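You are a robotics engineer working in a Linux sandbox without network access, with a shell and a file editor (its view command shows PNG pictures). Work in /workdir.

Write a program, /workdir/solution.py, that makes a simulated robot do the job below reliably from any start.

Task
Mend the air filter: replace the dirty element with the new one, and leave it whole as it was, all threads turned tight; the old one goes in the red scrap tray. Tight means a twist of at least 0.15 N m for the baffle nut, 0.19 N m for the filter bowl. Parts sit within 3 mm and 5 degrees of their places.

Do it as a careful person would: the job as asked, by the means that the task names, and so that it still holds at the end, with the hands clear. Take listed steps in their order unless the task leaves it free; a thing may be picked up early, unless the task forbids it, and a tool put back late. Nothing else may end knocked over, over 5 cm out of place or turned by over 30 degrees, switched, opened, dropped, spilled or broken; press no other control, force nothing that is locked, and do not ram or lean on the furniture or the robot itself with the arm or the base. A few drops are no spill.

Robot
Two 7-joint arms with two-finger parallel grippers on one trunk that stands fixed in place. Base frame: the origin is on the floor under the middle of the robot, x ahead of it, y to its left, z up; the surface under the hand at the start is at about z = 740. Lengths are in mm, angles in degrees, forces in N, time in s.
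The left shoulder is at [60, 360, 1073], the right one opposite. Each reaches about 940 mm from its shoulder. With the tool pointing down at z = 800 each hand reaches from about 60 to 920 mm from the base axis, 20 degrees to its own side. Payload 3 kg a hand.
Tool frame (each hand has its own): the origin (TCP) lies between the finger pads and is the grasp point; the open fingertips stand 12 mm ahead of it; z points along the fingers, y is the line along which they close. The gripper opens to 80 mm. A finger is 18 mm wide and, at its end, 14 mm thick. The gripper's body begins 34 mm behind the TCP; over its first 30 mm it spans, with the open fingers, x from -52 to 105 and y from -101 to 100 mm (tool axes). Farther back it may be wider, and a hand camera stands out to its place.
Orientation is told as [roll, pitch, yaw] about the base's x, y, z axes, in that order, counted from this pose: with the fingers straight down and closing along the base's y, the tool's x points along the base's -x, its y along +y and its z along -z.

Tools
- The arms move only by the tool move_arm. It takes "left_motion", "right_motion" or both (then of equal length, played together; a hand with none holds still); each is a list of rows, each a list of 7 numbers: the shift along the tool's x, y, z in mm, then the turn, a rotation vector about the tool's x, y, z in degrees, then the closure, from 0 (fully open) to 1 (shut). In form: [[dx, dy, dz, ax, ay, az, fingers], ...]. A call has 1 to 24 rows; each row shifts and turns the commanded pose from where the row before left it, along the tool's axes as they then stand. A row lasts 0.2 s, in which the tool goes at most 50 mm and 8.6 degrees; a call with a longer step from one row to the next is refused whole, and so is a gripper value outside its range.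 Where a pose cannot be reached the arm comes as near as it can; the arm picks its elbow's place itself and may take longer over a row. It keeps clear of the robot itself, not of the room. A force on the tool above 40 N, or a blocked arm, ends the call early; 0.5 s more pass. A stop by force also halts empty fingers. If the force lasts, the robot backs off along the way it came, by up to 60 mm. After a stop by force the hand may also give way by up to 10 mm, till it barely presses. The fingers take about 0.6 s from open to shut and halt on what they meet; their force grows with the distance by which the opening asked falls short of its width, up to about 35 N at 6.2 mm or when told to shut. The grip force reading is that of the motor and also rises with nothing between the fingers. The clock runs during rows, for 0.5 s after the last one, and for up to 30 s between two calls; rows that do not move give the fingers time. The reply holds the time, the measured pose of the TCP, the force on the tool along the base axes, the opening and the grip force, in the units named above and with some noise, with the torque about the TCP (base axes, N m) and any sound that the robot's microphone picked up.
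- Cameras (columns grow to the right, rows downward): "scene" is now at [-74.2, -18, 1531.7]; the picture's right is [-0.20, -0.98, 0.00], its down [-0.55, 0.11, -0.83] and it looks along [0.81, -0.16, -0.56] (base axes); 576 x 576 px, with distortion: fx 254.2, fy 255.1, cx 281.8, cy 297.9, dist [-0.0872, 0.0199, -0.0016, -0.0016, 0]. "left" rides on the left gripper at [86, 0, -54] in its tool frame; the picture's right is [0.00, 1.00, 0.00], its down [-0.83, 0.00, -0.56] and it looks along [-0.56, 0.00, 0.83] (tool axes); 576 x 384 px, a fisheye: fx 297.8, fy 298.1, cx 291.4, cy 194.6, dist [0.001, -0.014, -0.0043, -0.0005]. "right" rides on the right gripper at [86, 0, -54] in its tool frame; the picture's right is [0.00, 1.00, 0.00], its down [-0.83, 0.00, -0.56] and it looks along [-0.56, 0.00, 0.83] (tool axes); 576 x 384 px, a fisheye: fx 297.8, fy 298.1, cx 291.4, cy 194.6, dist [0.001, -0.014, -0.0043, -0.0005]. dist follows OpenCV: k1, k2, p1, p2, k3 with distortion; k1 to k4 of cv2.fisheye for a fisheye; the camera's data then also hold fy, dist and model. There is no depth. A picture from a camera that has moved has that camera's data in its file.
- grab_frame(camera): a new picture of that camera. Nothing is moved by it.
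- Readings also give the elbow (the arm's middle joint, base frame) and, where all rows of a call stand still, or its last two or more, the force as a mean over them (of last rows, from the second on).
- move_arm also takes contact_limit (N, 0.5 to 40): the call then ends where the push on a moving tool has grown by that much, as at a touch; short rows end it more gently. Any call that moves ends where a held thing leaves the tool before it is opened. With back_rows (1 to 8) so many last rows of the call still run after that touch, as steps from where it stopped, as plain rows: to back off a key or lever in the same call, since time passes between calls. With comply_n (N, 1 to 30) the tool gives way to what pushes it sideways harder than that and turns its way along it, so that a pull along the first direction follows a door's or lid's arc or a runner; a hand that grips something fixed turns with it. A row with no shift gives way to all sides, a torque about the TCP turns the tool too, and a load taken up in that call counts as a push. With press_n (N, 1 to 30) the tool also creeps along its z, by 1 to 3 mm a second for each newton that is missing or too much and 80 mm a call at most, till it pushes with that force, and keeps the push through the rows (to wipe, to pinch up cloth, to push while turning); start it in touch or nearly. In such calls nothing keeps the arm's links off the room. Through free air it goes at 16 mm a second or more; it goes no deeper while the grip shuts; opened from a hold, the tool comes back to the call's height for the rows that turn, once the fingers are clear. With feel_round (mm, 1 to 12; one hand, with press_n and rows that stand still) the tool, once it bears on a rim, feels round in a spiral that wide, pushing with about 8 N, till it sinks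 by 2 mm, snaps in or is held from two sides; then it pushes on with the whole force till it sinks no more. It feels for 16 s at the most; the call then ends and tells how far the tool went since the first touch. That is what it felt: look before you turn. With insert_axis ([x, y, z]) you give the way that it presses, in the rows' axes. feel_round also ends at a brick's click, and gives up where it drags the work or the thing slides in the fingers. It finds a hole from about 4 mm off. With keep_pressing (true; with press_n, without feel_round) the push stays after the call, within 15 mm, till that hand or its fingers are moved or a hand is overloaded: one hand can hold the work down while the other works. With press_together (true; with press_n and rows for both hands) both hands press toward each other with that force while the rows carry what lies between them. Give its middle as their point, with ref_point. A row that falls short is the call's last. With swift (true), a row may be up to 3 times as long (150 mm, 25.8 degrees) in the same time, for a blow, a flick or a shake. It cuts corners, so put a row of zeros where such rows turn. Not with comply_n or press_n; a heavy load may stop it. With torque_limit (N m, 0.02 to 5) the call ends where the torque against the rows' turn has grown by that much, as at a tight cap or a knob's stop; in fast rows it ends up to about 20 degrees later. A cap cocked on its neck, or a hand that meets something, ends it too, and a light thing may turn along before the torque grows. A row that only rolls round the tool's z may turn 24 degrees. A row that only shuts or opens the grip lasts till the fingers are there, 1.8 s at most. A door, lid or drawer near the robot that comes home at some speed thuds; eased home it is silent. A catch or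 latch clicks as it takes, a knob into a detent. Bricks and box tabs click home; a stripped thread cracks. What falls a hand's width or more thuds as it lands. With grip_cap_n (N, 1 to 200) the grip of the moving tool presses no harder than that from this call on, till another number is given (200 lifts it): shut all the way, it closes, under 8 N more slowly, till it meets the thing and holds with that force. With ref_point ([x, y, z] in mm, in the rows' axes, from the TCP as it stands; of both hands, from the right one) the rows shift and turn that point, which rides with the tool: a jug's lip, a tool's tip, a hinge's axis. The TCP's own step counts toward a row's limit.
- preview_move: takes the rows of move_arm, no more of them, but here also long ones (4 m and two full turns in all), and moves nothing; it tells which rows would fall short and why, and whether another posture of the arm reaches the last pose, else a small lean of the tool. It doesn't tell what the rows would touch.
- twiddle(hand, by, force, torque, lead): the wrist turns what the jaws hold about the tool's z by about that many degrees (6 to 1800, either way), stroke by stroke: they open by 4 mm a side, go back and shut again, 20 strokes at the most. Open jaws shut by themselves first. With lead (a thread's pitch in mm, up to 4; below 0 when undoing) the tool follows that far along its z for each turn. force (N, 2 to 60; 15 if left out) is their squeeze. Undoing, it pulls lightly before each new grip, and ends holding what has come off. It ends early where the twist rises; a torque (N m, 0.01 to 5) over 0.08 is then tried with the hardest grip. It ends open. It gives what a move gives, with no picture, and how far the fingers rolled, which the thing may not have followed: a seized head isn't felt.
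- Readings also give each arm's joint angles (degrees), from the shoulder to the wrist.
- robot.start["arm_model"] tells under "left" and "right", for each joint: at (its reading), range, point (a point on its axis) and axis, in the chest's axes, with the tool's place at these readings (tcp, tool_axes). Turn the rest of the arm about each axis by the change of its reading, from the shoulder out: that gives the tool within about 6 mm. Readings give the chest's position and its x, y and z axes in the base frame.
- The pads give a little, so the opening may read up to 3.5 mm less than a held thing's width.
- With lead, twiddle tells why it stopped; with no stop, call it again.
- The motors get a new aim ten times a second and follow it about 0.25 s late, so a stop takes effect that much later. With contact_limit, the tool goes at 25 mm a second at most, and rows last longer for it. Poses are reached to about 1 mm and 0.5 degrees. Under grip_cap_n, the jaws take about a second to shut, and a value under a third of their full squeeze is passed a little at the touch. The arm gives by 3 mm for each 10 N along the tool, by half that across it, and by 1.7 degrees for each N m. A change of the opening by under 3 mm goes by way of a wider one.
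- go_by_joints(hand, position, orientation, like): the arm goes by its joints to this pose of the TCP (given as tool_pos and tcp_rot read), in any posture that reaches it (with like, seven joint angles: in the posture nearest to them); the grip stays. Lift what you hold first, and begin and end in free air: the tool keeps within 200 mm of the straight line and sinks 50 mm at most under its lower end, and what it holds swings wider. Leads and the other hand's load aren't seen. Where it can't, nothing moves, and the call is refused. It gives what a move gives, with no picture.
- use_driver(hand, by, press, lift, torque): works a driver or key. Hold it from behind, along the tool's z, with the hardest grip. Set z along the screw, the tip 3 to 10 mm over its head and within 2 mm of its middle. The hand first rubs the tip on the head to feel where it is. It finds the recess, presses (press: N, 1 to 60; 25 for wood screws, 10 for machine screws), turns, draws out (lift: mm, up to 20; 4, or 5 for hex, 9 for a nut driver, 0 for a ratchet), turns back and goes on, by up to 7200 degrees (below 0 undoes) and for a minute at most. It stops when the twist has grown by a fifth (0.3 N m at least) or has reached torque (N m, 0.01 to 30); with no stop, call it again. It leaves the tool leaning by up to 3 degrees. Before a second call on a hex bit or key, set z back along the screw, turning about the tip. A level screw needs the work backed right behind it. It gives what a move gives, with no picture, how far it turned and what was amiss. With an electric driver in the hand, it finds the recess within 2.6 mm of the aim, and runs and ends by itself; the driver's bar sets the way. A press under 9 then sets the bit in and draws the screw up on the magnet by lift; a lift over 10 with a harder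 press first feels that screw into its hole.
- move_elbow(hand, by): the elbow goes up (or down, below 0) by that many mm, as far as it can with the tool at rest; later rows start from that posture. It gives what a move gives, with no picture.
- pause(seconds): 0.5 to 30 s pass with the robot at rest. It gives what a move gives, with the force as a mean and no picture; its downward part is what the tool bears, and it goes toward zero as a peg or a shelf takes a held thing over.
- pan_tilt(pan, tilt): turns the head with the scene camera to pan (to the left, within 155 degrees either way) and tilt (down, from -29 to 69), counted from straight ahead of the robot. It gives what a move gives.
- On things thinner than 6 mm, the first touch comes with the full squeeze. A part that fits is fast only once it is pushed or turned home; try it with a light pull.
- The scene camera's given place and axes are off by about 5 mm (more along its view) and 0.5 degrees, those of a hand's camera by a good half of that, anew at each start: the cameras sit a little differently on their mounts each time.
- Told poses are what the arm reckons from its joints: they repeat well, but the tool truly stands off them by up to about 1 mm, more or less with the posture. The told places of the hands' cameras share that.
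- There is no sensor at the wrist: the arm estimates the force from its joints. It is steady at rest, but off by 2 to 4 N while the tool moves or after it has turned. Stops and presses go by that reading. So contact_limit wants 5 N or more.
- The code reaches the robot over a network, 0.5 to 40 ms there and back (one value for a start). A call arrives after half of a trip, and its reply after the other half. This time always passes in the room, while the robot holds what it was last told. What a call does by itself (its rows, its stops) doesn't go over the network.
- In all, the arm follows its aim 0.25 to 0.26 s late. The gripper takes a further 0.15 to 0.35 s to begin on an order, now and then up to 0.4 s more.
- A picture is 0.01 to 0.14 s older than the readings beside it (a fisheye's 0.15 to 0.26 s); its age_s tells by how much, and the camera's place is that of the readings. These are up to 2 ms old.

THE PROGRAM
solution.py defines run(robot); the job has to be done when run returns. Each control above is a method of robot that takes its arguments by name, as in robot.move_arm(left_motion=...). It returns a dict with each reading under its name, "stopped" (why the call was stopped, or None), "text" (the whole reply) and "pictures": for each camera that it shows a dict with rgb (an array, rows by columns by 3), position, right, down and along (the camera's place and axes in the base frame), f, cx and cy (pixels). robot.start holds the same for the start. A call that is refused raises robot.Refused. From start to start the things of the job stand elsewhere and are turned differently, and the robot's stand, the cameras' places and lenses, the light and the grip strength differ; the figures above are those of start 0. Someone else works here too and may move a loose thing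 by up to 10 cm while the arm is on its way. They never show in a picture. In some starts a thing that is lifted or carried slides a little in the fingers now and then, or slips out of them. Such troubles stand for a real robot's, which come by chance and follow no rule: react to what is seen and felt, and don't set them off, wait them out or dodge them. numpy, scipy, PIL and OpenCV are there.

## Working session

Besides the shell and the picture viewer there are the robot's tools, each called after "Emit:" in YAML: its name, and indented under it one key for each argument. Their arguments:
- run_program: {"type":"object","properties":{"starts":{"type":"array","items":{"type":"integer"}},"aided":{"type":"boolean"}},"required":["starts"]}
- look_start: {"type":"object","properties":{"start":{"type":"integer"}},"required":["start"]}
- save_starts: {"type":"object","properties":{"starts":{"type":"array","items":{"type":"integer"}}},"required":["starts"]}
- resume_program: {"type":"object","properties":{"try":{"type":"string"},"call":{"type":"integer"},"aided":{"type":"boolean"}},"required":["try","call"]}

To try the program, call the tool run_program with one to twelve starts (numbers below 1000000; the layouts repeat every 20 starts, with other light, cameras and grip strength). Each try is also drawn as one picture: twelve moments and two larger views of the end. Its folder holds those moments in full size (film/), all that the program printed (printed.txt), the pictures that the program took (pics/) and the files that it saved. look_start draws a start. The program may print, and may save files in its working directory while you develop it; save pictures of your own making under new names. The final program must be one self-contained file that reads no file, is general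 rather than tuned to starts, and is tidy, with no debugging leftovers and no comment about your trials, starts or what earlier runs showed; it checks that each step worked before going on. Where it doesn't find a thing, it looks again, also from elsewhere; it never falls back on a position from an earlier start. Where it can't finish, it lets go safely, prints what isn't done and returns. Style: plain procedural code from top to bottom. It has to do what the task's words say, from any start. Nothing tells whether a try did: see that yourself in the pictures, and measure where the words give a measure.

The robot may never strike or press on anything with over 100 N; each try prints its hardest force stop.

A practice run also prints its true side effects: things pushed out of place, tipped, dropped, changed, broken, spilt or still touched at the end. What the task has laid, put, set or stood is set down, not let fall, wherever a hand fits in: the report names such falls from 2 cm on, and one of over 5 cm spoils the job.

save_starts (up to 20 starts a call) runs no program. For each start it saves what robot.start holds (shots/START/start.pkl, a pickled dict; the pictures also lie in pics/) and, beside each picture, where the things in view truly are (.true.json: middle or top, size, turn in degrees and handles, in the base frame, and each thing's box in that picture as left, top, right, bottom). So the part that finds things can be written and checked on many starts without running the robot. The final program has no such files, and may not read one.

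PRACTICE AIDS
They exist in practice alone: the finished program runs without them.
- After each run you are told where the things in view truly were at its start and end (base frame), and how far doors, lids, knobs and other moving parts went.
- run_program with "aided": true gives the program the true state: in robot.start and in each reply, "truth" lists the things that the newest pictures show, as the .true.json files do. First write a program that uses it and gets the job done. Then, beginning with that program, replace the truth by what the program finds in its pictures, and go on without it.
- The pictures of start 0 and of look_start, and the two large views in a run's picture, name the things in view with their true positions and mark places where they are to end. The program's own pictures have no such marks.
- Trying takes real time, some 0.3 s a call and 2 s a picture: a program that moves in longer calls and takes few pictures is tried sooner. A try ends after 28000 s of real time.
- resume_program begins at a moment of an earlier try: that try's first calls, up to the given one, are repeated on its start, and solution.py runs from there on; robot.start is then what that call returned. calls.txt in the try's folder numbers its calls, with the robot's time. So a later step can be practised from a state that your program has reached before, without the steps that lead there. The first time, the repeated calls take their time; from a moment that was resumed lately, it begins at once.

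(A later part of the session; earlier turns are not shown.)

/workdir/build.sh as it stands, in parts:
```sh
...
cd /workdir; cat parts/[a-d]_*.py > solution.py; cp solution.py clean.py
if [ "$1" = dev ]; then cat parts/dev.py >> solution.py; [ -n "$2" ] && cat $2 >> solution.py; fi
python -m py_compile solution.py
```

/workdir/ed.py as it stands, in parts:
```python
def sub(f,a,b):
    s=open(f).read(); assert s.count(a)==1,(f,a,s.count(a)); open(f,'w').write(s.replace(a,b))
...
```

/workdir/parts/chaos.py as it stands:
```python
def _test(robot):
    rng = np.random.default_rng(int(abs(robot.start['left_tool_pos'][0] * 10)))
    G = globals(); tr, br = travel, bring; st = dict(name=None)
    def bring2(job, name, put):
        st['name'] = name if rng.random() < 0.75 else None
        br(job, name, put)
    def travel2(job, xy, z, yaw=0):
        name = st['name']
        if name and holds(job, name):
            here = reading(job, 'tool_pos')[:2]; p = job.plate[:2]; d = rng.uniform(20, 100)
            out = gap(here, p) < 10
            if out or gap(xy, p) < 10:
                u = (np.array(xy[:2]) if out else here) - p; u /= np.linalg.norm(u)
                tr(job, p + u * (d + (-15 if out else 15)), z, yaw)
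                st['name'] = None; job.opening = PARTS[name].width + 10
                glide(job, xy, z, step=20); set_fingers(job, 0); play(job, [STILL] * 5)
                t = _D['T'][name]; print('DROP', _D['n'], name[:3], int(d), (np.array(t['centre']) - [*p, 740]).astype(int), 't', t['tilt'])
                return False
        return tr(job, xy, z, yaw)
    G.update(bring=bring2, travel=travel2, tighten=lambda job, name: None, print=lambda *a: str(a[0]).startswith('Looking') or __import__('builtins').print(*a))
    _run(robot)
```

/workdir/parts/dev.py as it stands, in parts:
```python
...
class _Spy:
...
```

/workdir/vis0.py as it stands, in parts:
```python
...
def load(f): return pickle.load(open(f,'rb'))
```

Emit:
run_program:
  starts: [21,22,23,26,28,31,36,38]
  aided: true

```text
start 21: the program crashed; ended at 3 s after 1 calls; force stops 0; side effects: none; picture: runs/048_start21/film.png
truly, at the start (base frame, mm): new element middle [600.0, 409.0, 758.0], turned -154.0 degrees; baffle nut middle [653.0, 60.0, 851.0], turned -90.0 degrees; filter bowl middle [653.0, 60.0, 839.0], turned -90.0 degrees; dirty element middle [653.0, 60.0, 825.0], turned -90.0 degrees; red scrap tray top [665.0, -177.0, 745.0], turned -123.0 degrees; white spares tray middle [638.0, 263.0, 747.0], turned -64.0 degrees; red scrap tray middle [665.0, -177.0, 752.0], turned -123.0 degrees; orange t-shirt middle [651.0, 591.0, 780.0], its own corners (two of the hem, then the upper outer ends) [[696.0, 532.0, 745.0], [648.0, 568.0, 745.0], [658.0, 690.0, 745.0], [735.0, 553.0, 745.0]], the middle of its top edge [645.0, 616.0, 801.0], 17% lying open; shirt basket middle [650.0, 595.0, 765.0], turned -90.0 degrees; blue t-shirt middle [652.0, -469.0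, 780.0], its own corners (two of the hem, then the upper outer ends) [[697.0, -528.0, 745.0], [648.0, -492.0, 745.0], [659.0, -370.0, 745.0], [735.0, -507.0, 745.0]], the middle of its top edge [645.0, -444.0, 801.0], 17% lying open; leaflet middle [887.0, 38.0, 873.0], turned -84.0 degrees; filter head middle [653.0, 60.0, 795.0], turned -90.0 degrees; shirt basket middle [650.0, -465.0, 765.0], turned -90.0 degrees
truly, at the end (base frame, mm): new element middle [600.0, 409.0, 758.0], turned -154.0 degrees; baffle nut middle [653.0, 60.0, 851.0], turned -90.0 degrees; filter bowl middle [653.0, 60.0, 839.0], turned -90.0 degrees; dirty element middle [653.0, 60.0, 825.0], turned -90.0 degrees; red scrap tray top [665.0, -177.0, 745.0], turned -123.0 degrees; white spares tray middle [638.0, 263.0, 747.0], turned -64.0 degrees; blue t-shirt middle [652.0, -469.0, 780.0], its own corners (two of the hem, then the upper outer ends) [[697.0, -528.0, 745.0], [648.0, -492.0, 745.0], [659.0, -370.0, 745.0], [735.0, -507.0, 745.0]], the middle of its top edge [645.0, -444.0, 801.0], 17% lying open; orange t-shirt middle [651.0, 591.0, 780.0], its own corners (two of the hem, then the upper outer ends) [[696.0, 532.0, 745.0], [648.0, 568.0, 745.0], [658.0, 690.0, 745.0], [735.0, 553.0, 745.0]], the middle of its top edge [645.0, 616.0, 801.0], 17% lying open; shirt basket middle [650.0, -465.0, 765.0], turned -90.0 degrees; shirt basket middle [650.0, 595.0, 765.0], turned -90.0 degrees; filter head middle [653.0, 60.0, 795.0], turned -90.0 degrees
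Traceback (most recent call last):
  File "solution.py", line 979, in run
    (globals().get('_test') or _run)(_Spy(robot))
    ~~~~~~~~~~~~~~~~~~~~~~~~~~~~~~~~^^^^^^^^^^^^^
  File "solution.py", line 1000, in _test
    _run(robot)
    ~~~~^^^^^^^
  File "solution.py", line 928, in run
    action(job, *arguments)
    ~~~~~~^^^^^^^^^^^^^^^^^
  File "solution.py", line 882, in survey
    stand_aside(job)
    ~~~~~~~~~~~^^^^^
  File "solution.py", line 445, in stand_aside
    travel(job, [400, 490 * SIDE[job.hand]], LOOK_HEIGHT)
    ~~~~~~^^^^^^^^^^^^^^^^^^^^^^^^^^^^^^^^^^^^^^^^^^^^^^^
  File "solution.py", line 998, in travel2
    return tr(job, xy, z, yaw)
  File "solution.py", line 421, in travel
    return glide(job, xy, z, yaw, step=40 if job.opening else 20)
  File "solution.py", line 391, in glide
    return play(job, steps, **options) and np.linalg.norm(goal - reading(job, "tool_pos")) < 12
           ~~~~^^^^^^^^^^^^^^^^^^^^^^^
  File "solution.py", line 367, in play
    job.now = job.robot.move_arm(**{f"{job.hand}_motion": rows[i:i + 24]}, **options)
              ~~~~~~~~~~~~~~~~~~^^^^^^^^^^^^^^^^^^^^^^^^^^^^^^^^^^^^^^^^^^^^^^^^^^^^^
  File "solution.py", line 973, in call
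    _log(_D['n'], r['clock'], h[0], '<'.join(names[:3]), r[h + '_tool_pos'], r[h + '_tcp_rot'], 'F', r[h + '_wrist_force'], 'Tz', r[h + '_wrist_torque'][2], 'w', r[h + '_grip_width'], 'j7', r[h + '_joint angles'][6], 'j3', int(r[h + '_joint angles'][2]),
    ~~~~^^^^^^^^^^^^^^^^^^^^^^^^^^^^^^^^^^^^^^^^^^^^^^^^^^^^^^^^^^^^^^^^^^^^^^^^^^^^^^^^^^^^^^^^^^^^^^^^^^^^^^^^^^^^^^^^^^^^^^^^^^^^^^^^^^^^^^^^^^^^^^^^^^^^^^^^^^^^^^^^^^^^^^^^^^^^^^^^^^^^^^^^^^^^^^^^^^^^^^^^^^^^^^^^^^^^^^^^^^^^^^^^^^^^^^^^^^^^^^^^^^^^^^
  File "solution.py", line 947, in _log
    print(*a, file=_D['f'], flush=True)
    ~~~~~^^^^^^^^^^^^^^^^^^^^^^^^^^^^^^
TypeError: _test.<locals>.<lambda>() got an unexpected keyword argument 'file'

start 22: the program crashed; ended at 3 s after 1 calls; force stops 0; side effects: none; picture: runs/048_start22/film.png
truly, at the start (base frame, mm): new element middle [646.0, 321.0, 758.0], turned 92.0 degrees; baffle nut middle [603.0, 10.0, 851.0], turned -90.0 degrees; filter bowl middle [603.0, 10.0, 839.0], turned -90.0 degrees; dirty element middle [603.0, 10.0, 825.0], turned -90.0 degrees; red scrap tray top [594.0, -219.0, 745.0], turned -93.0 degrees; red scrap tray middle [594.0, -219.0, 752.0], turned -93.0 degrees; white spares tray middle [586.0, 284.0, 747.0], turned -67.0 degrees; filter head middle [603.0, 10.0, 795.0], turned -90.0 degrees; orange t-shirt middle [602.0, 541.0, 780.0], its own corners (two of the hem, then the upper outer ends) [[646.0, 482.0, 745.0], [598.0, 518.0, 745.0], [609.0, 640.0, 745.0], [685.0, 502.0, 745.0]], the middle of its top edge [595.0, 566.0, 801.0], 17% lying open; leaflet middle [843.0, 50.0, 873.0], turned -78.0 degrees; shirt basket middle [600.0, 545.0, 765.0], turned -90.0 degrees; blue t-shirt middle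 [602.0, -519.0, 780.0], its own corners (two of the hem, then the upper outer ends) [[646.0, -578.0, 745.0], [598.0, -542.0, 745.0], [609.0, -420.0, 745.0], [685.0, -558.0, 745.0]], the middle of its top edge [595.0, -494.0, 801.0], 17% lying open; shirt basket middle [600.0, -515.0, 765.0], turned -90.0 degrees; folded blue t-shirt middle [853.0, -483.0, 771.0], turned -89.0 degrees; folded blue t-shirt middle [861.0, -478.0, 750.0], turned -91.0 degrees
truly, at the end (base frame, mm): new element middle [646.0, 321.0, 758.0], turned 92.0 degrees; baffle nut middle [603.0, 10.0, 851.0], turned -90.0 degrees; filter bowl middle [603.0, 10.0, 839.0], turned -90.0 degrees; dirty element middle [603.0, 10.0, 825.0], turned -90.0 degrees; red scrap tray top [594.0, -219.0, 745.0], turned -93.0 degrees; white spares tray middle [586.0, 284.0, 747.0], turned -67.0 degrees; blue t-shirt middle [602.0, -519.0, 780.0], its own corners (two of the hem, then the upper outer ends) [[646.0, -578.0, 745.0], [598.0, -542.0, 745.0], [609.0, -420.0, 745.0], [685.0, -558.0, 745.0]], the middle of its top edge [595.0, -494.0, 801.0], 17% lying open; shirt basket middle [600.0, -515.0, 765.0], turned -90.0 degrees; orange t-shirt middle [602.0, 541.0, 780.0], its own corners (two of the hem, then the upper outer ends) [[646.0, 482.0, 745.0], [598.0, 518.0, 745.0], [609.0, 640.0, 745.0], [685.0, 502.0, 745.0]], the middle of its top edge [595.0, 566.0, 801.0], 17% lying open; filter head middle [603.0, 10.0, 795.0], turned -90.0 degrees; shirt basket middle [600.0, 545.0, 765.0], turned -90.0 degrees; red scrap tray middle [594.0, -219.0, 752.0], turned -93.0 degrees
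Traceback (most recent call last):
  File "solution.py", line 979, in run
    (globals().get('_test') or _run)(_Spy(robot))
    ~~~~~~~~~~~~~~~~~~~~~~~~~~~~~~~~^^^^^^^^^^^^^
  File "solution.py", line 1000, in _test
    _run(robot)
    ~~~~^^^^^^^
  File "solution.py", line 928, in run
    action(job, *arguments)
    ~~~~~~^^^^^^^^^^^^^^^^^
  File "solution.py", line 882, in survey
    stand_aside(job)
    ~~~~~~~~~~~^^^^^
  File "solution.py", line 445, in stand_aside
    travel(job, [400, 490 * SIDE[job.hand]], LOOK_HEIGHT)
    ~~~~~~^^^^^^^^^^^^^^^^^^^^^^^^^^^^^^^^^^^^^^^^^^^^^^^
  File "solution.py", line 998, in travel2
    return tr(job, xy, z, yaw)
  File "solution.py", line 421, in travel
    return glide(job, xy, z, yaw, step=40 if job.opening else 20)
  File "solution.py", line 391, in glide
    return play(job, steps, **options) and np.linalg.norm(goal - reading(job, "tool_pos")) < 12
           ~~~~^^^^^^^^^^^^^^^^^^^^^^^
  File "solution.py", line 367, in play
    job.now = job.robot.move_arm(**{f"{job.hand}_motion": rows[i:i + 24]}, **options)
              ~~~~~~~~~~~~~~~~~~^^^^^^^^^^^^^^^^^^^^^^^^^^^^^^^^^^^^^^^^^^^^^^^^^^^^^
  File "solution.py", line 973, in call
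    _log(_D['n'], r['clock'], h[0], '<'.join(names[:3]), r[h + '_tool_pos'], r[h + '_tcp_rot'], 'F', r[h + '_wrist_force'], 'Tz', r[h + '_wrist_torque'][2], 'w', r[h + '_grip_width'], 'j7', r[h + '_joint angles'][6], 'j3', int(r[h + '_joint angles'][2]),
    ~~~~^^^^^^^^^^^^^^^^^^^^^^^^^^^^^^^^^^^^^^^^^^^^^^^^^^^^^^^^^^^^^^^^^^^^^^^^^^^^^^^^^^^^^^^^^^^^^^^^^^^^^^^^^^^^^^^^^^^^^^^^^^^^^^^^^^^^^^^^^^^^^^^^^^^^^^^^^^^^^^^^^^^^^^^^^^^^^^^^^^^^^^^^^^^^^^^^^^^^^^^^^^^^^^^^^^^^^^^^^^^^^^^^^^^^^^^^^^^^^^^^^^^^^^
  File "solution.py", line 947, in _log
    print(*a, file=_D['f'], flush=True)
    ~~~~~^^^^^^^^^^^^^^^^^^^^^^^^^^^^^^
TypeError: _test.<locals>.<lambda>() got an unexpected keyword argument 'file'

start 23: the program crashed; ended at 3 s after 1 calls; force stops 0; side effects: none; picture: runs/048_start23/film.png
truly, at the start (base frame, mm): new element middle [422.0, 283.0, 758.0], turned -123.0 degrees; baffle nut middle [603.0, 110.0, 851.0], turned -90.0 degrees; filter bowl middle [603.0, 110.0, 839.0], turned -90.0 degrees; dirty element middle [603.0, 110.0, 825.0], turned -90.0 degrees; red scrap tray top [568.0, -187.0, 745.0], turned -78.0 degrees; white spares tray middle [611.0, 359.0, 747.0], turned -97.0 degrees; red scrap tray middle [568.0, -187.0, 752.0], turned -78.0 degrees; filter head middle [603.0, 110.0, 795.0], turned -90.0 degrees; leaflet middle [807.0, 102.0, 873.0], turned -95.0 degrees; blue t-shirt middle [602.0, -419.0, 780.0], its own corners (two of the hem, then the upper outer ends) [[647.0, -478.0, 745.0], [598.0, -442.0, 745.0], [609.0, -320.0, 745.0], [685.0, -457.0, 745.0]], the middle of its top edge [595.0, -394.0, 801.0], 17% lying open; shirt basket middle [600.0, -415.0, 765.0], turned -90.0 degrees; orange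 t-shirt middle [601.0, 641.0, 780.0], its own corners (two of the hem, then the upper outer ends) [[646.0, 582.0, 745.0], [598.0, 618.0, 745.0], [608.0, 740.0, 745.0], [685.0, 603.0, 745.0]], the middle of its top edge [595.0, 666.0, 801.0], 17% lying open
truly, at the end (base frame, mm): new element middle [422.0, 283.0, 758.0], turned -123.0 degrees; baffle nut middle [603.0, 110.0, 851.0], turned -90.0 degrees; filter bowl middle [603.0, 110.0, 839.0], turned -90.0 degrees; dirty element middle [603.0, 110.0, 825.0], turned -90.0 degrees; red scrap tray top [568.0, -187.0, 745.0], turned -78.0 degrees; white spares tray middle [611.0, 359.0, 747.0], turned -97.0 degrees; blue t-shirt middle [602.0, -419.0, 780.0], its own corners (two of the hem, then the upper outer ends) [[647.0, -478.0, 745.0], [598.0, -442.0, 745.0], [609.0, -320.0, 745.0], [685.0, -457.0, 745.0]], the middle of its top edge [595.0, -394.0, 801.0], 17% lying open; shirt basket middle [600.0, -415.0, 765.0], turned -90.0 degrees; filter head middle [603.0, 110.0, 795.0], turned -90.0 degrees; leaflet middle [807.0, 102.0, 873.0], turned -95.0 degrees; orange t-shirt middle [601.0, 641.0, 780.0], its own corners (two of the hem, then the upper outer ends) [[646.0, 582.0, 745.0], [598.0, 618.0, 745.0], [608.0, 740.0, 745.0], [685.0, 603.0, 745.0]], the middle of its top edge [595.0, 666.0, 801.0], 17% lying open; red scrap tray middle [568.0, -187.0, 752.0], turned -78.0 degrees
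Traceback (most recent call last):
  File "solution.py", line 979, in run
    (globals().get('_test') or _run)(_Spy(robot))
    ~~~~~~~~~~~~~~~~~~~~~~~~~~~~~~~~^^^^^^^^^^^^^
  File "solution.py", line 1000, in _test
    _run(robot)
    ~~~~^^^^^^^
  File "solution.py", line 928, in run
    action(job, *arguments)
    ~~~~~~^^^^^^^^^^^^^^^^^
  File "solution.py", line 882, in survey
    stand_aside(job)
    ~~~~~~~~~~~^^^^^
  File "solution.py", line 445, in stand_aside
    travel(job, [400, 490 * SIDE[job.hand]], LOOK_HEIGHT)
    ~~~~~~^^^^^^^^^^^^^^^^^^^^^^^^^^^^^^^^^^^^^^^^^^^^^^^
  File "solution.py", line 998, in travel2
    return tr(job, xy, z, yaw)
  File "solution.py", line 421, in travel
    return glide(job, xy, z, yaw, step=40 if job.opening else 20)
  File "solution.py", line 391, in glide
    return play(job, steps, **options) and np.linalg.norm(goal - reading(job, "tool_pos")) < 12
           ~~~~^^^^^^^^^^^^^^^^^^^^^^^
  File "solution.py", line 367, in play
    job.now = job.robot.move_arm(**{f"{job.hand}_motion": rows[i:i + 24]}, **options)
              ~~~~~~~~~~~~~~~~~~^^^^^^^^^^^^^^^^^^^^^^^^^^^^^^^^^^^^^^^^^^^^^^^^^^^^^
  File "solution.py", line 973, in call
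    _log(_D['n'], r['clock'], h[0], '<'.join(names[:3]), r[h + '_tool_pos'], r[h + '_tcp_rot'], 'F', r[h + '_wrist_force'], 'Tz', r[h + '_wrist_torque'][2], 'w', r[h + '_grip_width'], 'j7', r[h + '_joint angles'][6], 'j3', int(r[h + '_joint angles'][2]),
    ~~~~^^^^^^^^^^^^^^^^^^^^^^^^^^^^^^^^^^^^^^^^^^^^^^^^^^^^^^^^^^^^^^^^^^^^^^^^^^^^^^^^^^^^^^^^^^^^^^^^^^^^^^^^^^^^^^^^^^^^^^^^^^^^^^^^^^^^^^^^^^^^^^^^^^^^^^^^^^^^^^^^^^^^^^^^^^^^^^^^^^^^^^^^^^^^^^^^^^^^^^^^^^^^^^^^^^^^^^^^^^^^^^^^^^^^^^^^^^^^^^^^^^^^^^
  File "solution.py", line 947, in _log
    print(*a, file=_D['f'], flush=True)
    ~~~~~^^^^^^^^^^^^^^^^^^^^^^^^^^^^^^
TypeError: _test.<locals>.<lambda>() got an unexpected keyword argument 'file'

start 26: the program crashed; ended at 3 s after 1 calls; force stops 0; side effects: none; picture: runs/048_start26/film.png
truly, at the start (base frame, mm): new element middle [517.0, 157.0, 758.0], turned 9.0 degrees; baffle nut middle [603.0, 60.0, 851.0], turned -90.0 degrees; filter bowl middle [603.0, 60.0, 839.0], turned -90.0 degrees; dirty element middle [603.0, 60.0, 825.0], turned -90.0 degrees; red scrap tray top [570.0, -193.0, 745.0], turned -89.0 degrees; white spares tray middle [622.0, 321.0, 747.0], turned -90.0 degrees; filter head middle [603.0, 60.0, 795.0], turned -90.0 degrees; red scrap tray middle [570.0, -193.0, 752.0], turned -89.0 degrees; leaflet middle [818.0, 118.0, 873.0], turned -93.0 degrees; blue t-shirt middle [602.0, -469.0, 780.0], its own corners (two of the hem, then the upper outer ends) [[646.0, -528.0, 745.0], [598.0, -492.0, 745.0], [609.0, -370.0, 745.0], [685.0, -508.0, 745.0]], the middle of its top edge [595.0, -444.0, 801.0], 17% lying open; shirt basket middle [600.0, -465.0, 765.0], turned -90.0 degrees
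truly, at the end (base frame, mm): new element middle [517.0, 157.0, 758.0], turned 9.0 degrees; baffle nut middle [603.0, 60.0, 851.0], turned -90.0 degrees; filter bowl middle [603.0, 60.0, 839.0], turned -90.0 degrees; dirty element middle [603.0, 60.0, 825.0], turned -90.0 degrees; red scrap tray top [570.0, -193.0, 745.0], turned -89.0 degrees; blue t-shirt middle [602.0, -469.0, 780.0], its own corners (two of the hem, then the upper outer ends) [[646.0, -528.0, 745.0], [598.0, -492.0, 745.0], [609.0, -370.0, 745.0], [685.0, -508.0, 745.0]], the middle of its top edge [595.0, -444.0, 801.0], 17% lying open; white spares tray middle [622.0, 321.0, 747.0], turned -90.0 degrees; filter head middle [603.0, 60.0, 795.0], turned -90.0 degrees; shirt basket middle [600.0, -465.0, 765.0], turned -90.0 degrees; leaflet middle [818.0, 118.0, 873.0], turned -93.0 degrees; red scrap tray middle [570.0, -193.0, 752.0], turned -89.0 degrees
Traceback (most recent call last):
  File "solution.py", line 979, in run
    (globals().get('_test') or _run)(_Spy(robot))
    ~~~~~~~~~~~~~~~~~~~~~~~~~~~~~~~~^^^^^^^^^^^^^
  File "solution.py", line 1000, in _test
    _run(robot)
    ~~~~^^^^^^^
  File "solution.py", line 928, in run
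    action(job, *arguments)
    ~~~~~~^^^^^^^^^^^^^^^^^
  File "solution.py", line 882, in survey
    stand_aside(job)
    ~~~~~~~~~~~^^^^^
  File "solution.py", line 445, in stand_aside
    travel(job, [400, 490 * SIDE[job.hand]], LOOK_HEIGHT)
    ~~~~~~^^^^^^^^^^^^^^^^^^^^^^^^^^^^^^^^^^^^^^^^^^^^^^^
  File "solution.py", line 998, in travel2
    return tr(job, xy, z, yaw)
  File "solution.py", line 421, in travel
    return glide(job, xy, z, yaw, step=40 if job.opening else 20)
  File "solution.py", line 391, in glide
    return play(job, steps, **options) and np.linalg.norm(goal - reading(job, "tool_pos")) < 12
           ~~~~^^^^^^^^^^^^^^^^^^^^^^^
  File "solution.py", line 367, in play
    job.now = job.robot.move_arm(**{f"{job.hand}_motion": rows[i:i + 24]}, **options)
              ~~~~~~~~~~~~~~~~~~^^^^^^^^^^^^^^^^^^^^^^^^^^^^^^^^^^^^^^^^^^^^^^^^^^^^^
  File "solution.py", line 973, in call
    _log(_D['n'], r['clock'], h[0], '<'.join(names[:3]), r[h + '_tool_pos'], r[h + '_tcp_rot'], 'F', r[h + '_wrist_force'], 'Tz', r[h + '_wrist_torque'][2], 'w', r[h + '_grip_width'], 'j7', r[h + '_joint angles'][6], 'j3', int(r[h + '_joint angles'][2]),
    ~~~~^^^^^^^^^^^^^^^^^^^^^^^^^^^^^^^^^^^^^^^^^^^^^^^^^^^^^^^^^^^^^^^^^^^^^^^^^^^^^^^^^^^^^^^^^^^^^^^^^^^^^^^^^^^^^^^^^^^^^^^^^^^^^^^^^^^^^^^^^^^^^^^^^^^^^^^^^^^^^^^^^^^^^^^^^^^^^^^^^^^^^^^^^^^^^^^^^^^^^^^^^^^^^^^^^^^^^^^^^^^^^^^^^^^^^^^^^^^^^^^^^^^^^^
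  File "solution.py", line 947, in _log
    print(*a, file=_D['f'], flush=True)
    ~~~~~^^^^^^^^^^^^^^^^^^^^^^^^^^^^^^
TypeError: _test.<locals>.<lambda>() got an unexpected keyword argument 'file'

start 28: the program crashed; ended at 2 s after 1 calls; force stops 0; side effects: none; picture: runs/048_start28/film.png
truly, at the start (base frame, mm): new element middle [699.0, 128.0, 758.0], turned 136.0 degrees; baffle nut middle [703.0, 10.0, 851.0], turned -90.0 degrees; filter bowl middle [703.0, 10.0, 839.0], turned -90.0 degrees; dirty element middle [703.0, 10.0, 825.0], turned -90.0 degrees; red scrap tray top [722.0, -262.0, 745.0], turned -72.0 degrees; white spares tray middle [678.0, 273.0, 747.0], turned -79.0 degrees; filter head middle [703.0, 10.0, 795.0], turned -90.0 degrees; red scrap tray middle [722.0, -262.0, 752.0], turned -72.0 degrees; leaflet middle [933.0, 69.0, 873.0], turned -82.0 degrees
truly, at the end (base frame, mm): new element middle [699.0, 128.0, 758.0], turned 136.0 degrees; baffle nut middle [703.0, 10.0, 851.0], turned -90.0 degrees; filter bowl middle [703.0, 10.0, 839.0], turned -90.0 degrees; dirty element middle [703.0, 10.0, 825.0], turned -90.0 degrees; red scrap tray top [722.0, -262.0, 745.0], turned -72.0 degrees; white spares tray middle [678.0, 273.0, 747.0], turned -79.0 degrees; filter head middle [703.0, 10.0, 795.0], turned -90.0 degrees; blue t-shirt middle [702.0, -519.0, 780.0], its own corners (two of the hem, then the upper outer ends) [[746.0, -578.0, 745.0], [698.0, -542.0, 745.0], [709.0, -420.0, 745.0], [785.0, -558.0, 745.0]], the middle of its top edge [695.0, -494.0, 801.0], 17% lying open; shirt basket middle [700.0, -515.0, 765.0], turned -90.0 degrees; leaflet middle [933.0, 69.0, 873.0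], turned -82.0 degrees
Traceback (most recent call last):
  File "solution.py", line 979, in run
    (globals().get('_test') or _run)(_Spy(robot))
    ~~~~~~~~~~~~~~~~~~~~~~~~~~~~~~~~^^^^^^^^^^^^^
  File "solution.py", line 1000, in _test
    _run(robot)
    ~~~~^^^^^^^
  File "solution.py", line 928, in run
    action(job, *arguments)
    ~~~~~~^^^^^^^^^^^^^^^^^
  File "solution.py", line 882, in survey
    stand_aside(job)
    ~~~~~~~~~~~^^^^^
  File "solution.py", line 445, in stand_aside
    travel(job, [400, 490 * SIDE[job.hand]], LOOK_HEIGHT)
    ~~~~~~^^^^^^^^^^^^^^^^^^^^^^^^^^^^^^^^^^^^^^^^^^^^^^^
  File "solution.py", line 998, in travel2
    return tr(job, xy, z, yaw)
  File "solution.py", line 421, in travel
    return glide(job, xy, z, yaw, step=40 if job.opening else 20)
  File "solution.py", line 391, in glide
    return play(job, steps, **options) and np.linalg.norm(goal - reading(job, "tool_pos")) < 12
           ~~~~^^^^^^^^^^^^^^^^^^^^^^^
  File "solution.py", line 367, in play
    job.now = job.robot.move_arm(**{f"{job.hand}_motion": rows[i:i + 24]}, **options)
              ~~~~~~~~~~~~~~~~~~^^^^^^^^^^^^^^^^^^^^^^^^^^^^^^^^^^^^^^^^^^^^^^^^^^^^^
  File "solution.py", line 973, in call
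    _log(_D['n'], r['clock'], h[0], '<'.join(names[:3]), r[h + '_tool_pos'], r[h + '_tcp_rot'], 'F', r[h + '_wrist_force'], 'Tz', r[h + '_wrist_torque'][2], 'w', r[h + '_grip_width'], 'j7', r[h + '_joint angles'][6], 'j3', int(r[h + '_joint angles'][2]),
    ~~~~^^^^^^^^^^^^^^^^^^^^^^^^^^^^^^^^^^^^^^^^^^^^^^^^^^^^^^^^^^^^^^^^^^^^^^^^^^^^^^^^^^^^^^^^^^^^^^^^^^^^^^^^^^^^^^^^^^^^^^^^^^^^^^^^^^^^^^^^^^^^^^^^^^^^^^^^^^^^^^^^^^^^^^^^^^^^^^^^^^^^^^^^^^^^^^^^^^^^^^^^^^^^^^^^^^^^^^^^^^^^^^^^^^^^^^^^^^^^^^^^^^^^^^
  File "solution.py", line 947, in _log
    print(*a, file=_D['f'], flush=True)
    ~~~~~^^^^^^^^^^^^^^^^^^^^^^^^^^^^^^
TypeError: _test.<locals>.<lambda>() got an unexpected keyword argument 'file'

start 31: the program crashed; ended at 2 s after 1 calls; force stops 0; side effects: none; picture: runs/048_start31/film.png
truly, at the start (base frame, mm): new element middle [687.0, 171.0, 758.0], turned 129.0 degrees; baffle nut middle [753.0, 60.0, 851.0], turned -90.0 degrees; filter bowl middle [753.0, 60.0, 839.0], turned -90.0 degrees; dirty element middle [753.0, 60.0, 825.0], turned -90.0 degrees; red scrap tray top [725.0, -196.0, 745.0], turned -109.0 degrees; white spares tray middle [732.0, 346.0, 747.0], turned -70.0 degrees; red scrap tray middle [725.0, -196.0, 752.0], turned -109.0 degrees; filter head middle [753.0, 60.0, 795.0], turned -90.0 degrees
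truly, at the end (base frame, mm): new element middle [687.0, 171.0, 758.0], turned 129.0 degrees; baffle nut middle [753.0, 60.0, 851.0], turned -90.0 degrees; filter bowl middle [753.0, 60.0, 839.0], turned -90.0 degrees; dirty element middle [753.0, 60.0, 825.0], turned -90.0 degrees; red scrap tray top [725.0, -196.0, 745.0], turned -109.0 degrees; white spares tray middle [732.0, 346.0, 747.0], turned -70.0 degrees; filter head middle [753.0, 60.0, 795.0], turned -90.0 degrees; blue t-shirt middle [752.0, -468.0, 780.0], its own corners (two of the hem, then the upper outer ends) [[797.0, -528.0, 745.0], [748.0, -492.0, 745.0], [759.0, -370.0, 745.0], [835.0, -507.0, 745.0]], the middle of its top edge [745.0, -444.0, 801.0], 17% lying open; shirt basket middle [750.0, -465.0, 765.0], turned -90.0 degrees
Traceback (most recent call last):
  File "solution.py", line 979, in run
    (globals().get('_test') or _run)(_Spy(robot))
    ~~~~~~~~~~~~~~~~~~~~~~~~~~~~~~~~^^^^^^^^^^^^^
  File "solution.py", line 1000, in _test
    _run(robot)
    ~~~~^^^^^^^
  File "solution.py", line 928, in run
    action(job, *arguments)
    ~~~~~~^^^^^^^^^^^^^^^^^
  File "solution.py", line 882, in survey
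    stand_aside(job)
    ~~~~~~~~~~~^^^^^
  File "solution.py", line 445, in stand_aside
    travel(job, [400, 490 * SIDE[job.hand]], LOOK_HEIGHT)
    ~~~~~~^^^^^^^^^^^^^^^^^^^^^^^^^^^^^^^^^^^^^^^^^^^^^^^
  File "solution.py", line 998, in travel2
    return tr(job, xy, z, yaw)
  File "solution.py", line 421, in travel
    return glide(job, xy, z, yaw, step=40 if job.opening else 20)
  File "solution.py", line 391, in glide
    return play(job, steps, **options) and np.linalg.norm(goal - reading(job, "tool_pos")) < 12
           ~~~~^^^^^^^^^^^^^^^^^^^^^^^
  File "solution.py", line 367, in play
    job.now = job.robot.move_arm(**{f"{job.hand}_motion": rows[i:i + 24]}, **options)
              ~~~~~~~~~~~~~~~~~~^^^^^^^^^^^^^^^^^^^^^^^^^^^^^^^^^^^^^^^^^^^^^^^^^^^^^
  File "solution.py", line 973, in call
    _log(_D['n'], r['clock'], h[0], '<'.join(names[:3]), r[h + '_tool_pos'], r[h + '_tcp_rot'], 'F', r[h + '_wrist_force'], 'Tz', r[h + '_wrist_torque'][2], 'w', r[h + '_grip_width'], 'j7', r[h + '_joint angles'][6], 'j3', int(r[h + '_joint angles'][2]),
    ~~~~^^^^^^^^^^^^^^^^^^^^^^^^^^^^^^^^^^^^^^^^^^^^^^^^^^^^^^^^^^^^^^^^^^^^^^^^^^^^^^^^^^^^^^^^^^^^^^^^^^^^^^^^^^^^^^^^^^^^^^^^^^^^^^^^^^^^^^^^^^^^^^^^^^^^^^^^^^^^^^^^^^^^^^^^^^^^^^^^^^^^^^^^^^^^^^^^^^^^^^^^^^^^^^^^^^^^^^^^^^^^^^^^^^^^^^^^^^^^^^^^^^^^^^
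  File "solution.py", line 947, in _log
    print(*a, file=_D['f'], flush=True)
    ~~~~~^^^^^^^^^^^^^^^^^^^^^^^^^^^^^^
TypeError: _test.<locals>.<lambda>() got an unexpected keyword argument 'file'

start 36: the program crashed; ended at 2 s after 1 calls; force stops 0; side effects: none; picture: runs/048_start36/film.png
truly, at the start (base frame, mm): new element middle [658.0, 46.0, 758.0], turned 167.0 degrees; baffle nut middle [753.0, -90.0, 851.0], turned -90.0 degrees; filter bowl middle [753.0, -90.0, 839.0], turned -90.0 degrees; dirty element middle [753.0, -90.0, 825.0], turned -90.0 degrees; red scrap tray top [719.0, -335.0, 745.0], turned -112.0 degrees; white spares tray middle [753.0, 181.0, 747.0], turned -87.0 degrees; red scrap tray middle [719.0, -335.0, 752.0], turned -112.0 degrees; orange t-shirt middle [752.0, 442.0, 780.0], its own corners (two of the hem, then the upper outer ends) [[796.0, 382.0, 745.0], [748.0, 418.0, 745.0], [758.0, 540.0, 745.0], [835.0, 403.0, 745.0]], the middle of its top edge [745.0, 466.0, 801.0], 17% lying open
truly, at the end (base frame, mm): new element middle [658.0, 46.0, 758.0], turned 167.0 degrees; baffle nut middle [753.0, -90.0, 851.0], turned -90.0 degrees; filter bowl middle [753.0, -90.0, 839.0], turned -90.0 degrees; dirty element middle [753.0, -90.0, 825.0], turned -90.0 degrees; red scrap tray top [719.0, -335.0, 745.0], turned -112.0 degrees; white spares tray middle [753.0, 181.0, 747.0], turned -87.0 degrees; orange t-shirt middle [752.0, 442.0, 780.0], its own corners (two of the hem, then the upper outer ends) [[796.0, 382.0, 745.0], [748.0, 418.0, 745.0], [758.0, 540.0, 745.0], [835.0, 403.0, 745.0]], the middle of its top edge [745.0, 466.0, 801.0], 17% lying open
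Traceback (most recent call last):
  File "solution.py", line 979, in run
    (globals().get('_test') or _run)(_Spy(robot))
    ~~~~~~~~~~~~~~~~~~~~~~~~~~~~~~~~^^^^^^^^^^^^^
  File "solution.py", line 1000, in _test
    _run(robot)
    ~~~~^^^^^^^
  File "solution.py", line 928, in run
    action(job, *arguments)
    ~~~~~~^^^^^^^^^^^^^^^^^
  File "solution.py", line 882, in survey
    stand_aside(job)
    ~~~~~~~~~~~^^^^^
  File "solution.py", line 445, in stand_aside
    travel(job, [400, 490 * SIDE[job.hand]], LOOK_HEIGHT)
    ~~~~~~^^^^^^^^^^^^^^^^^^^^^^^^^^^^^^^^^^^^^^^^^^^^^^^
  File "solution.py", line 998, in travel2
    return tr(job, xy, z, yaw)
  File "solution.py", line 421, in travel
    return glide(job, xy, z, yaw, step=40 if job.opening else 20)
  File "solution.py", line 391, in glide
    return play(job, steps, **options) and np.linalg.norm(goal - reading(job, "tool_pos")) < 12
           ~~~~^^^^^^^^^^^^^^^^^^^^^^^
  File "solution.py", line 367, in play
    job.now = job.robot.move_arm(**{f"{job.hand}_motion": rows[i:i + 24]}, **options)
              ~~~~~~~~~~~~~~~~~~^^^^^^^^^^^^^^^^^^^^^^^^^^^^^^^^^^^^^^^^^^^^^^^^^^^^^
  File "solution.py", line 973, in call
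    _log(_D['n'], r['clock'], h[0], '<'.join(names[:3]), r[h + '_tool_pos'], r[h + '_tcp_rot'], 'F', r[h + '_wrist_force'], 'Tz', r[h + '_wrist_torque'][2], 'w', r[h + '_grip_width'], 'j7', r[h + '_joint angles'][6], 'j3', int(r[h + '_joint angles'][2]),
    ~~~~^^^^^^^^^^^^^^^^^^^^^^^^^^^^^^^^^^^^^^^^^^^^^^^^^^^^^^^^^^^^^^^^^^^^^^^^^^^^^^^^^^^^^^^^^^^^^^^^^^^^^^^^^^^^^^^^^^^^^^^^^^^^^^^^^^^^^^^^^^^^^^^^^^^^^^^^^^^^^^^^^^^^^^^^^^^^^^^^^^^^^^^^^^^^^^^^^^^^^^^^^^^^^^^^^^^^^^^^^^^^^^^^^^^^^^^^^^^^^^^^^^^^^^
  File "solution.py", line 947, in _log
    print(*a, file=_D['f'], flush=True)
    ~~~~~^^^^^^^^^^^^^^^^^^^^^^^^^^^^^^
TypeError: _test.<locals>.<lambda>() got an unexpected keyword argument 'file'

start 38: the program crashed; ended at 2 s after 1 calls; force stops 0; side effects: none; picture: runs/048_start38/film.png
truly, at the start (base frame, mm): new element middle [634.0, 190.0, 763.0], turned -112.0 degrees; baffle nut middle [653.0, -90.0, 851.0], turned -90.0 degrees; filter bowl middle [653.0, -90.0, 839.0], turned -90.0 degrees; dirty element middle [653.0, -90.0, 825.0], turned -90.0 degrees; red scrap tray top [618.0, -371.0, 745.0], turned -64.0 degrees; white spares tray middle [654.0, 167.0, 747.0], turned -93.0 degrees; filter head middle [653.0, -90.0, 795.0], turned -90.0 degrees; red scrap tray middle [618.0, -371.0, 752.0], turned -64.0 degrees; leaflet middle [867.0, -68.0, 873.0], turned -82.0 degrees
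truly, at the end (base frame, mm): new element middle [634.0, 190.0, 763.0], turned -112.0 degrees; baffle nut middle [653.0, -90.0, 851.0], turned -90.0 degrees; filter bowl middle [653.0, -90.0, 839.0], turned -90.0 degrees; dirty element middle [653.0, -90.0, 825.0], turned -90.0 degrees; red scrap tray top [618.0, -371.0, 745.0], turned -64.0 degrees; white spares tray middle [654.0, 167.0, 747.0], turned -93.0 degrees; red scrap tray middle [618.0, -371.0, 752.0], turned -64.0 degrees; blue t-shirt middle [652.0, -619.0, 780.0], its own corners (two of the hem, then the upper outer ends) [[696.0, -678.0, 745.0], [648.0, -642.0, 745.0], [659.0, -520.0, 745.0], [735.0, -658.0, 745.0]], the middle of its top edge [645.0, -594.0, 801.0], 17% lying open; filter head middle [653.0, -90.0, 795.0], turned -90.0 degrees; shirt basket middle [650.0, -615.0, 765.0], turned -90.0 degrees; leaflet middle [867.0, -68.0, 873.0], turned -82.0 degrees
Traceback (most recent call last):
  File "solution.py", line 979, in run
    (globals().get('_test') or _run)(_Spy(robot))
    ~~~~~~~~~~~~~~~~~~~~~~~~~~~~~~~~^^^^^^^^^^^^^
  File "solution.py", line 1000, in _test
    _run(robot)
    ~~~~^^^^^^^
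  File "solution.py", line 928, in run
    action(job, *arguments)
    ~~~~~~^^^^^^^^^^^^^^^^^
  File "solution.py", line 882, in survey
    stand_aside(job)
    ~~~~~~~~~~~^^^^^
  File "solution.py", line 445, in stand_aside
    travel(job, [400, 490 * SIDE[job.hand]], LOOK_HEIGHT)
    ~~~~~~^^^^^^^^^^^^^^^^^^^^^^^^^^^^^^^^^^^^^^^^^^^^^^^
  File "solution.py", line 998, in travel2
    return tr(job, xy, z, yaw)
  File "solution.py", line 421, in travel
    return glide(job, xy, z, yaw, step=40 if job.opening else 20)
  File "solution.py", line 391, in glide
    return play(job, steps, **options) and np.linalg.norm(goal - reading(job, "tool_pos")) < 12
           ~~~~^^^^^^^^^^^^^^^^^^^^^^^
  File "solution.py", line 367, in play
    job.now = job.robot.move_arm(**{f"{job.hand}_motion": rows[i:i + 24]}, **options)
              ~~~~~~~~~~~~~~~~~~^^^^^^^^^^^^^^^^^^^^^^^^^^^^^^^^^^^^^^^^^^^^^^^^^^^^^
  File "solution.py", line 973, in call
    _log(_D['n'], r['clock'], h[0], '<'.join(names[:3]), r[h + '_tool_pos'], r[h + '_tcp_rot'], 'F', r[h + '_wrist_force'], 'Tz', r[h + '_wrist_torque'][2], 'w', r[h + '_grip_width'], 'j7', r[h + '_joint angles'][6], 'j3', int(r[h + '_joint angles'][2]),
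    ~~~~^^^^^^^^^^^^^^^^^^^^^^^^^^^^^^^^^^^^^^^^^^^^^^^^^^^^^^^^^^^^^^^^^^^^^^^^^^^^^^^^^^^^^^^^^^^^^^^^^^^^^^^^^^^^^^^^^^^^^^^^^^^^^^^^^^^^^^^^^^^^^^^^^^^^^^^^^^^^^^^^^^^^^^^^^^^^^^^^^^^^^^^^^^^^^^^^^^^^^^^^^^^^^^^^^^^^^^^^^^^^^^^^^^^^^^^^^^^^^^^^^^^^^^
  File "solution.py", line 947, in _log
    print(*a, file=_D['f'], flush=True)
    ~~~~~^^^^^^^^^^^^^^^^^^^^^^^^^^^^^^
TypeError: _test.<locals>.<lambda>() got an unexpected keyword argument 'file'
```

```bash
cd /workdir && python - <<'EOF'
from ed import *
sub('parts/chaos.py',"print=lambda *a: str(a[0]).startswith('Looking') or __import__('builtins').print(*a))","print=lambda *a, **k: str(a[0]).startswith('Looking') or __import__('builtins').print(*a, **k))")
sub('parts/dev.py',"""    (globals().get('_test') or _run)(_Spy(robot))""","""    try: (globals().get('_test') or _run)(_Spy(robot))
    except Exception as e:
        open('trace.txt', 'w').write(traceback.format_exc()); raise SystemExit('CRASH ' + repr(e)[:200])""")
EOF
./build.sh dev parts/chaos.py; cd /tmp && python - <<'EOF'
import pickle,runpy,numpy as np
st=pickle.load(open('/workdir/shots/0/start.pkl','rb'))
class R:
    start=st; n=0
    class Refused(Exception): pass
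    def __getattr__(s,k):
        def f(**kw):
            R.n+=1
            if R.n>25: raise KeyboardInterrupt
            return dict(st,stopped=None)
        return f
try: runpy.run_path('/workdir/solution.py')['run'](R())
except KeyboardInterrupt: print('harness starts fine')
EOF
```

```text
harness starts fine
```

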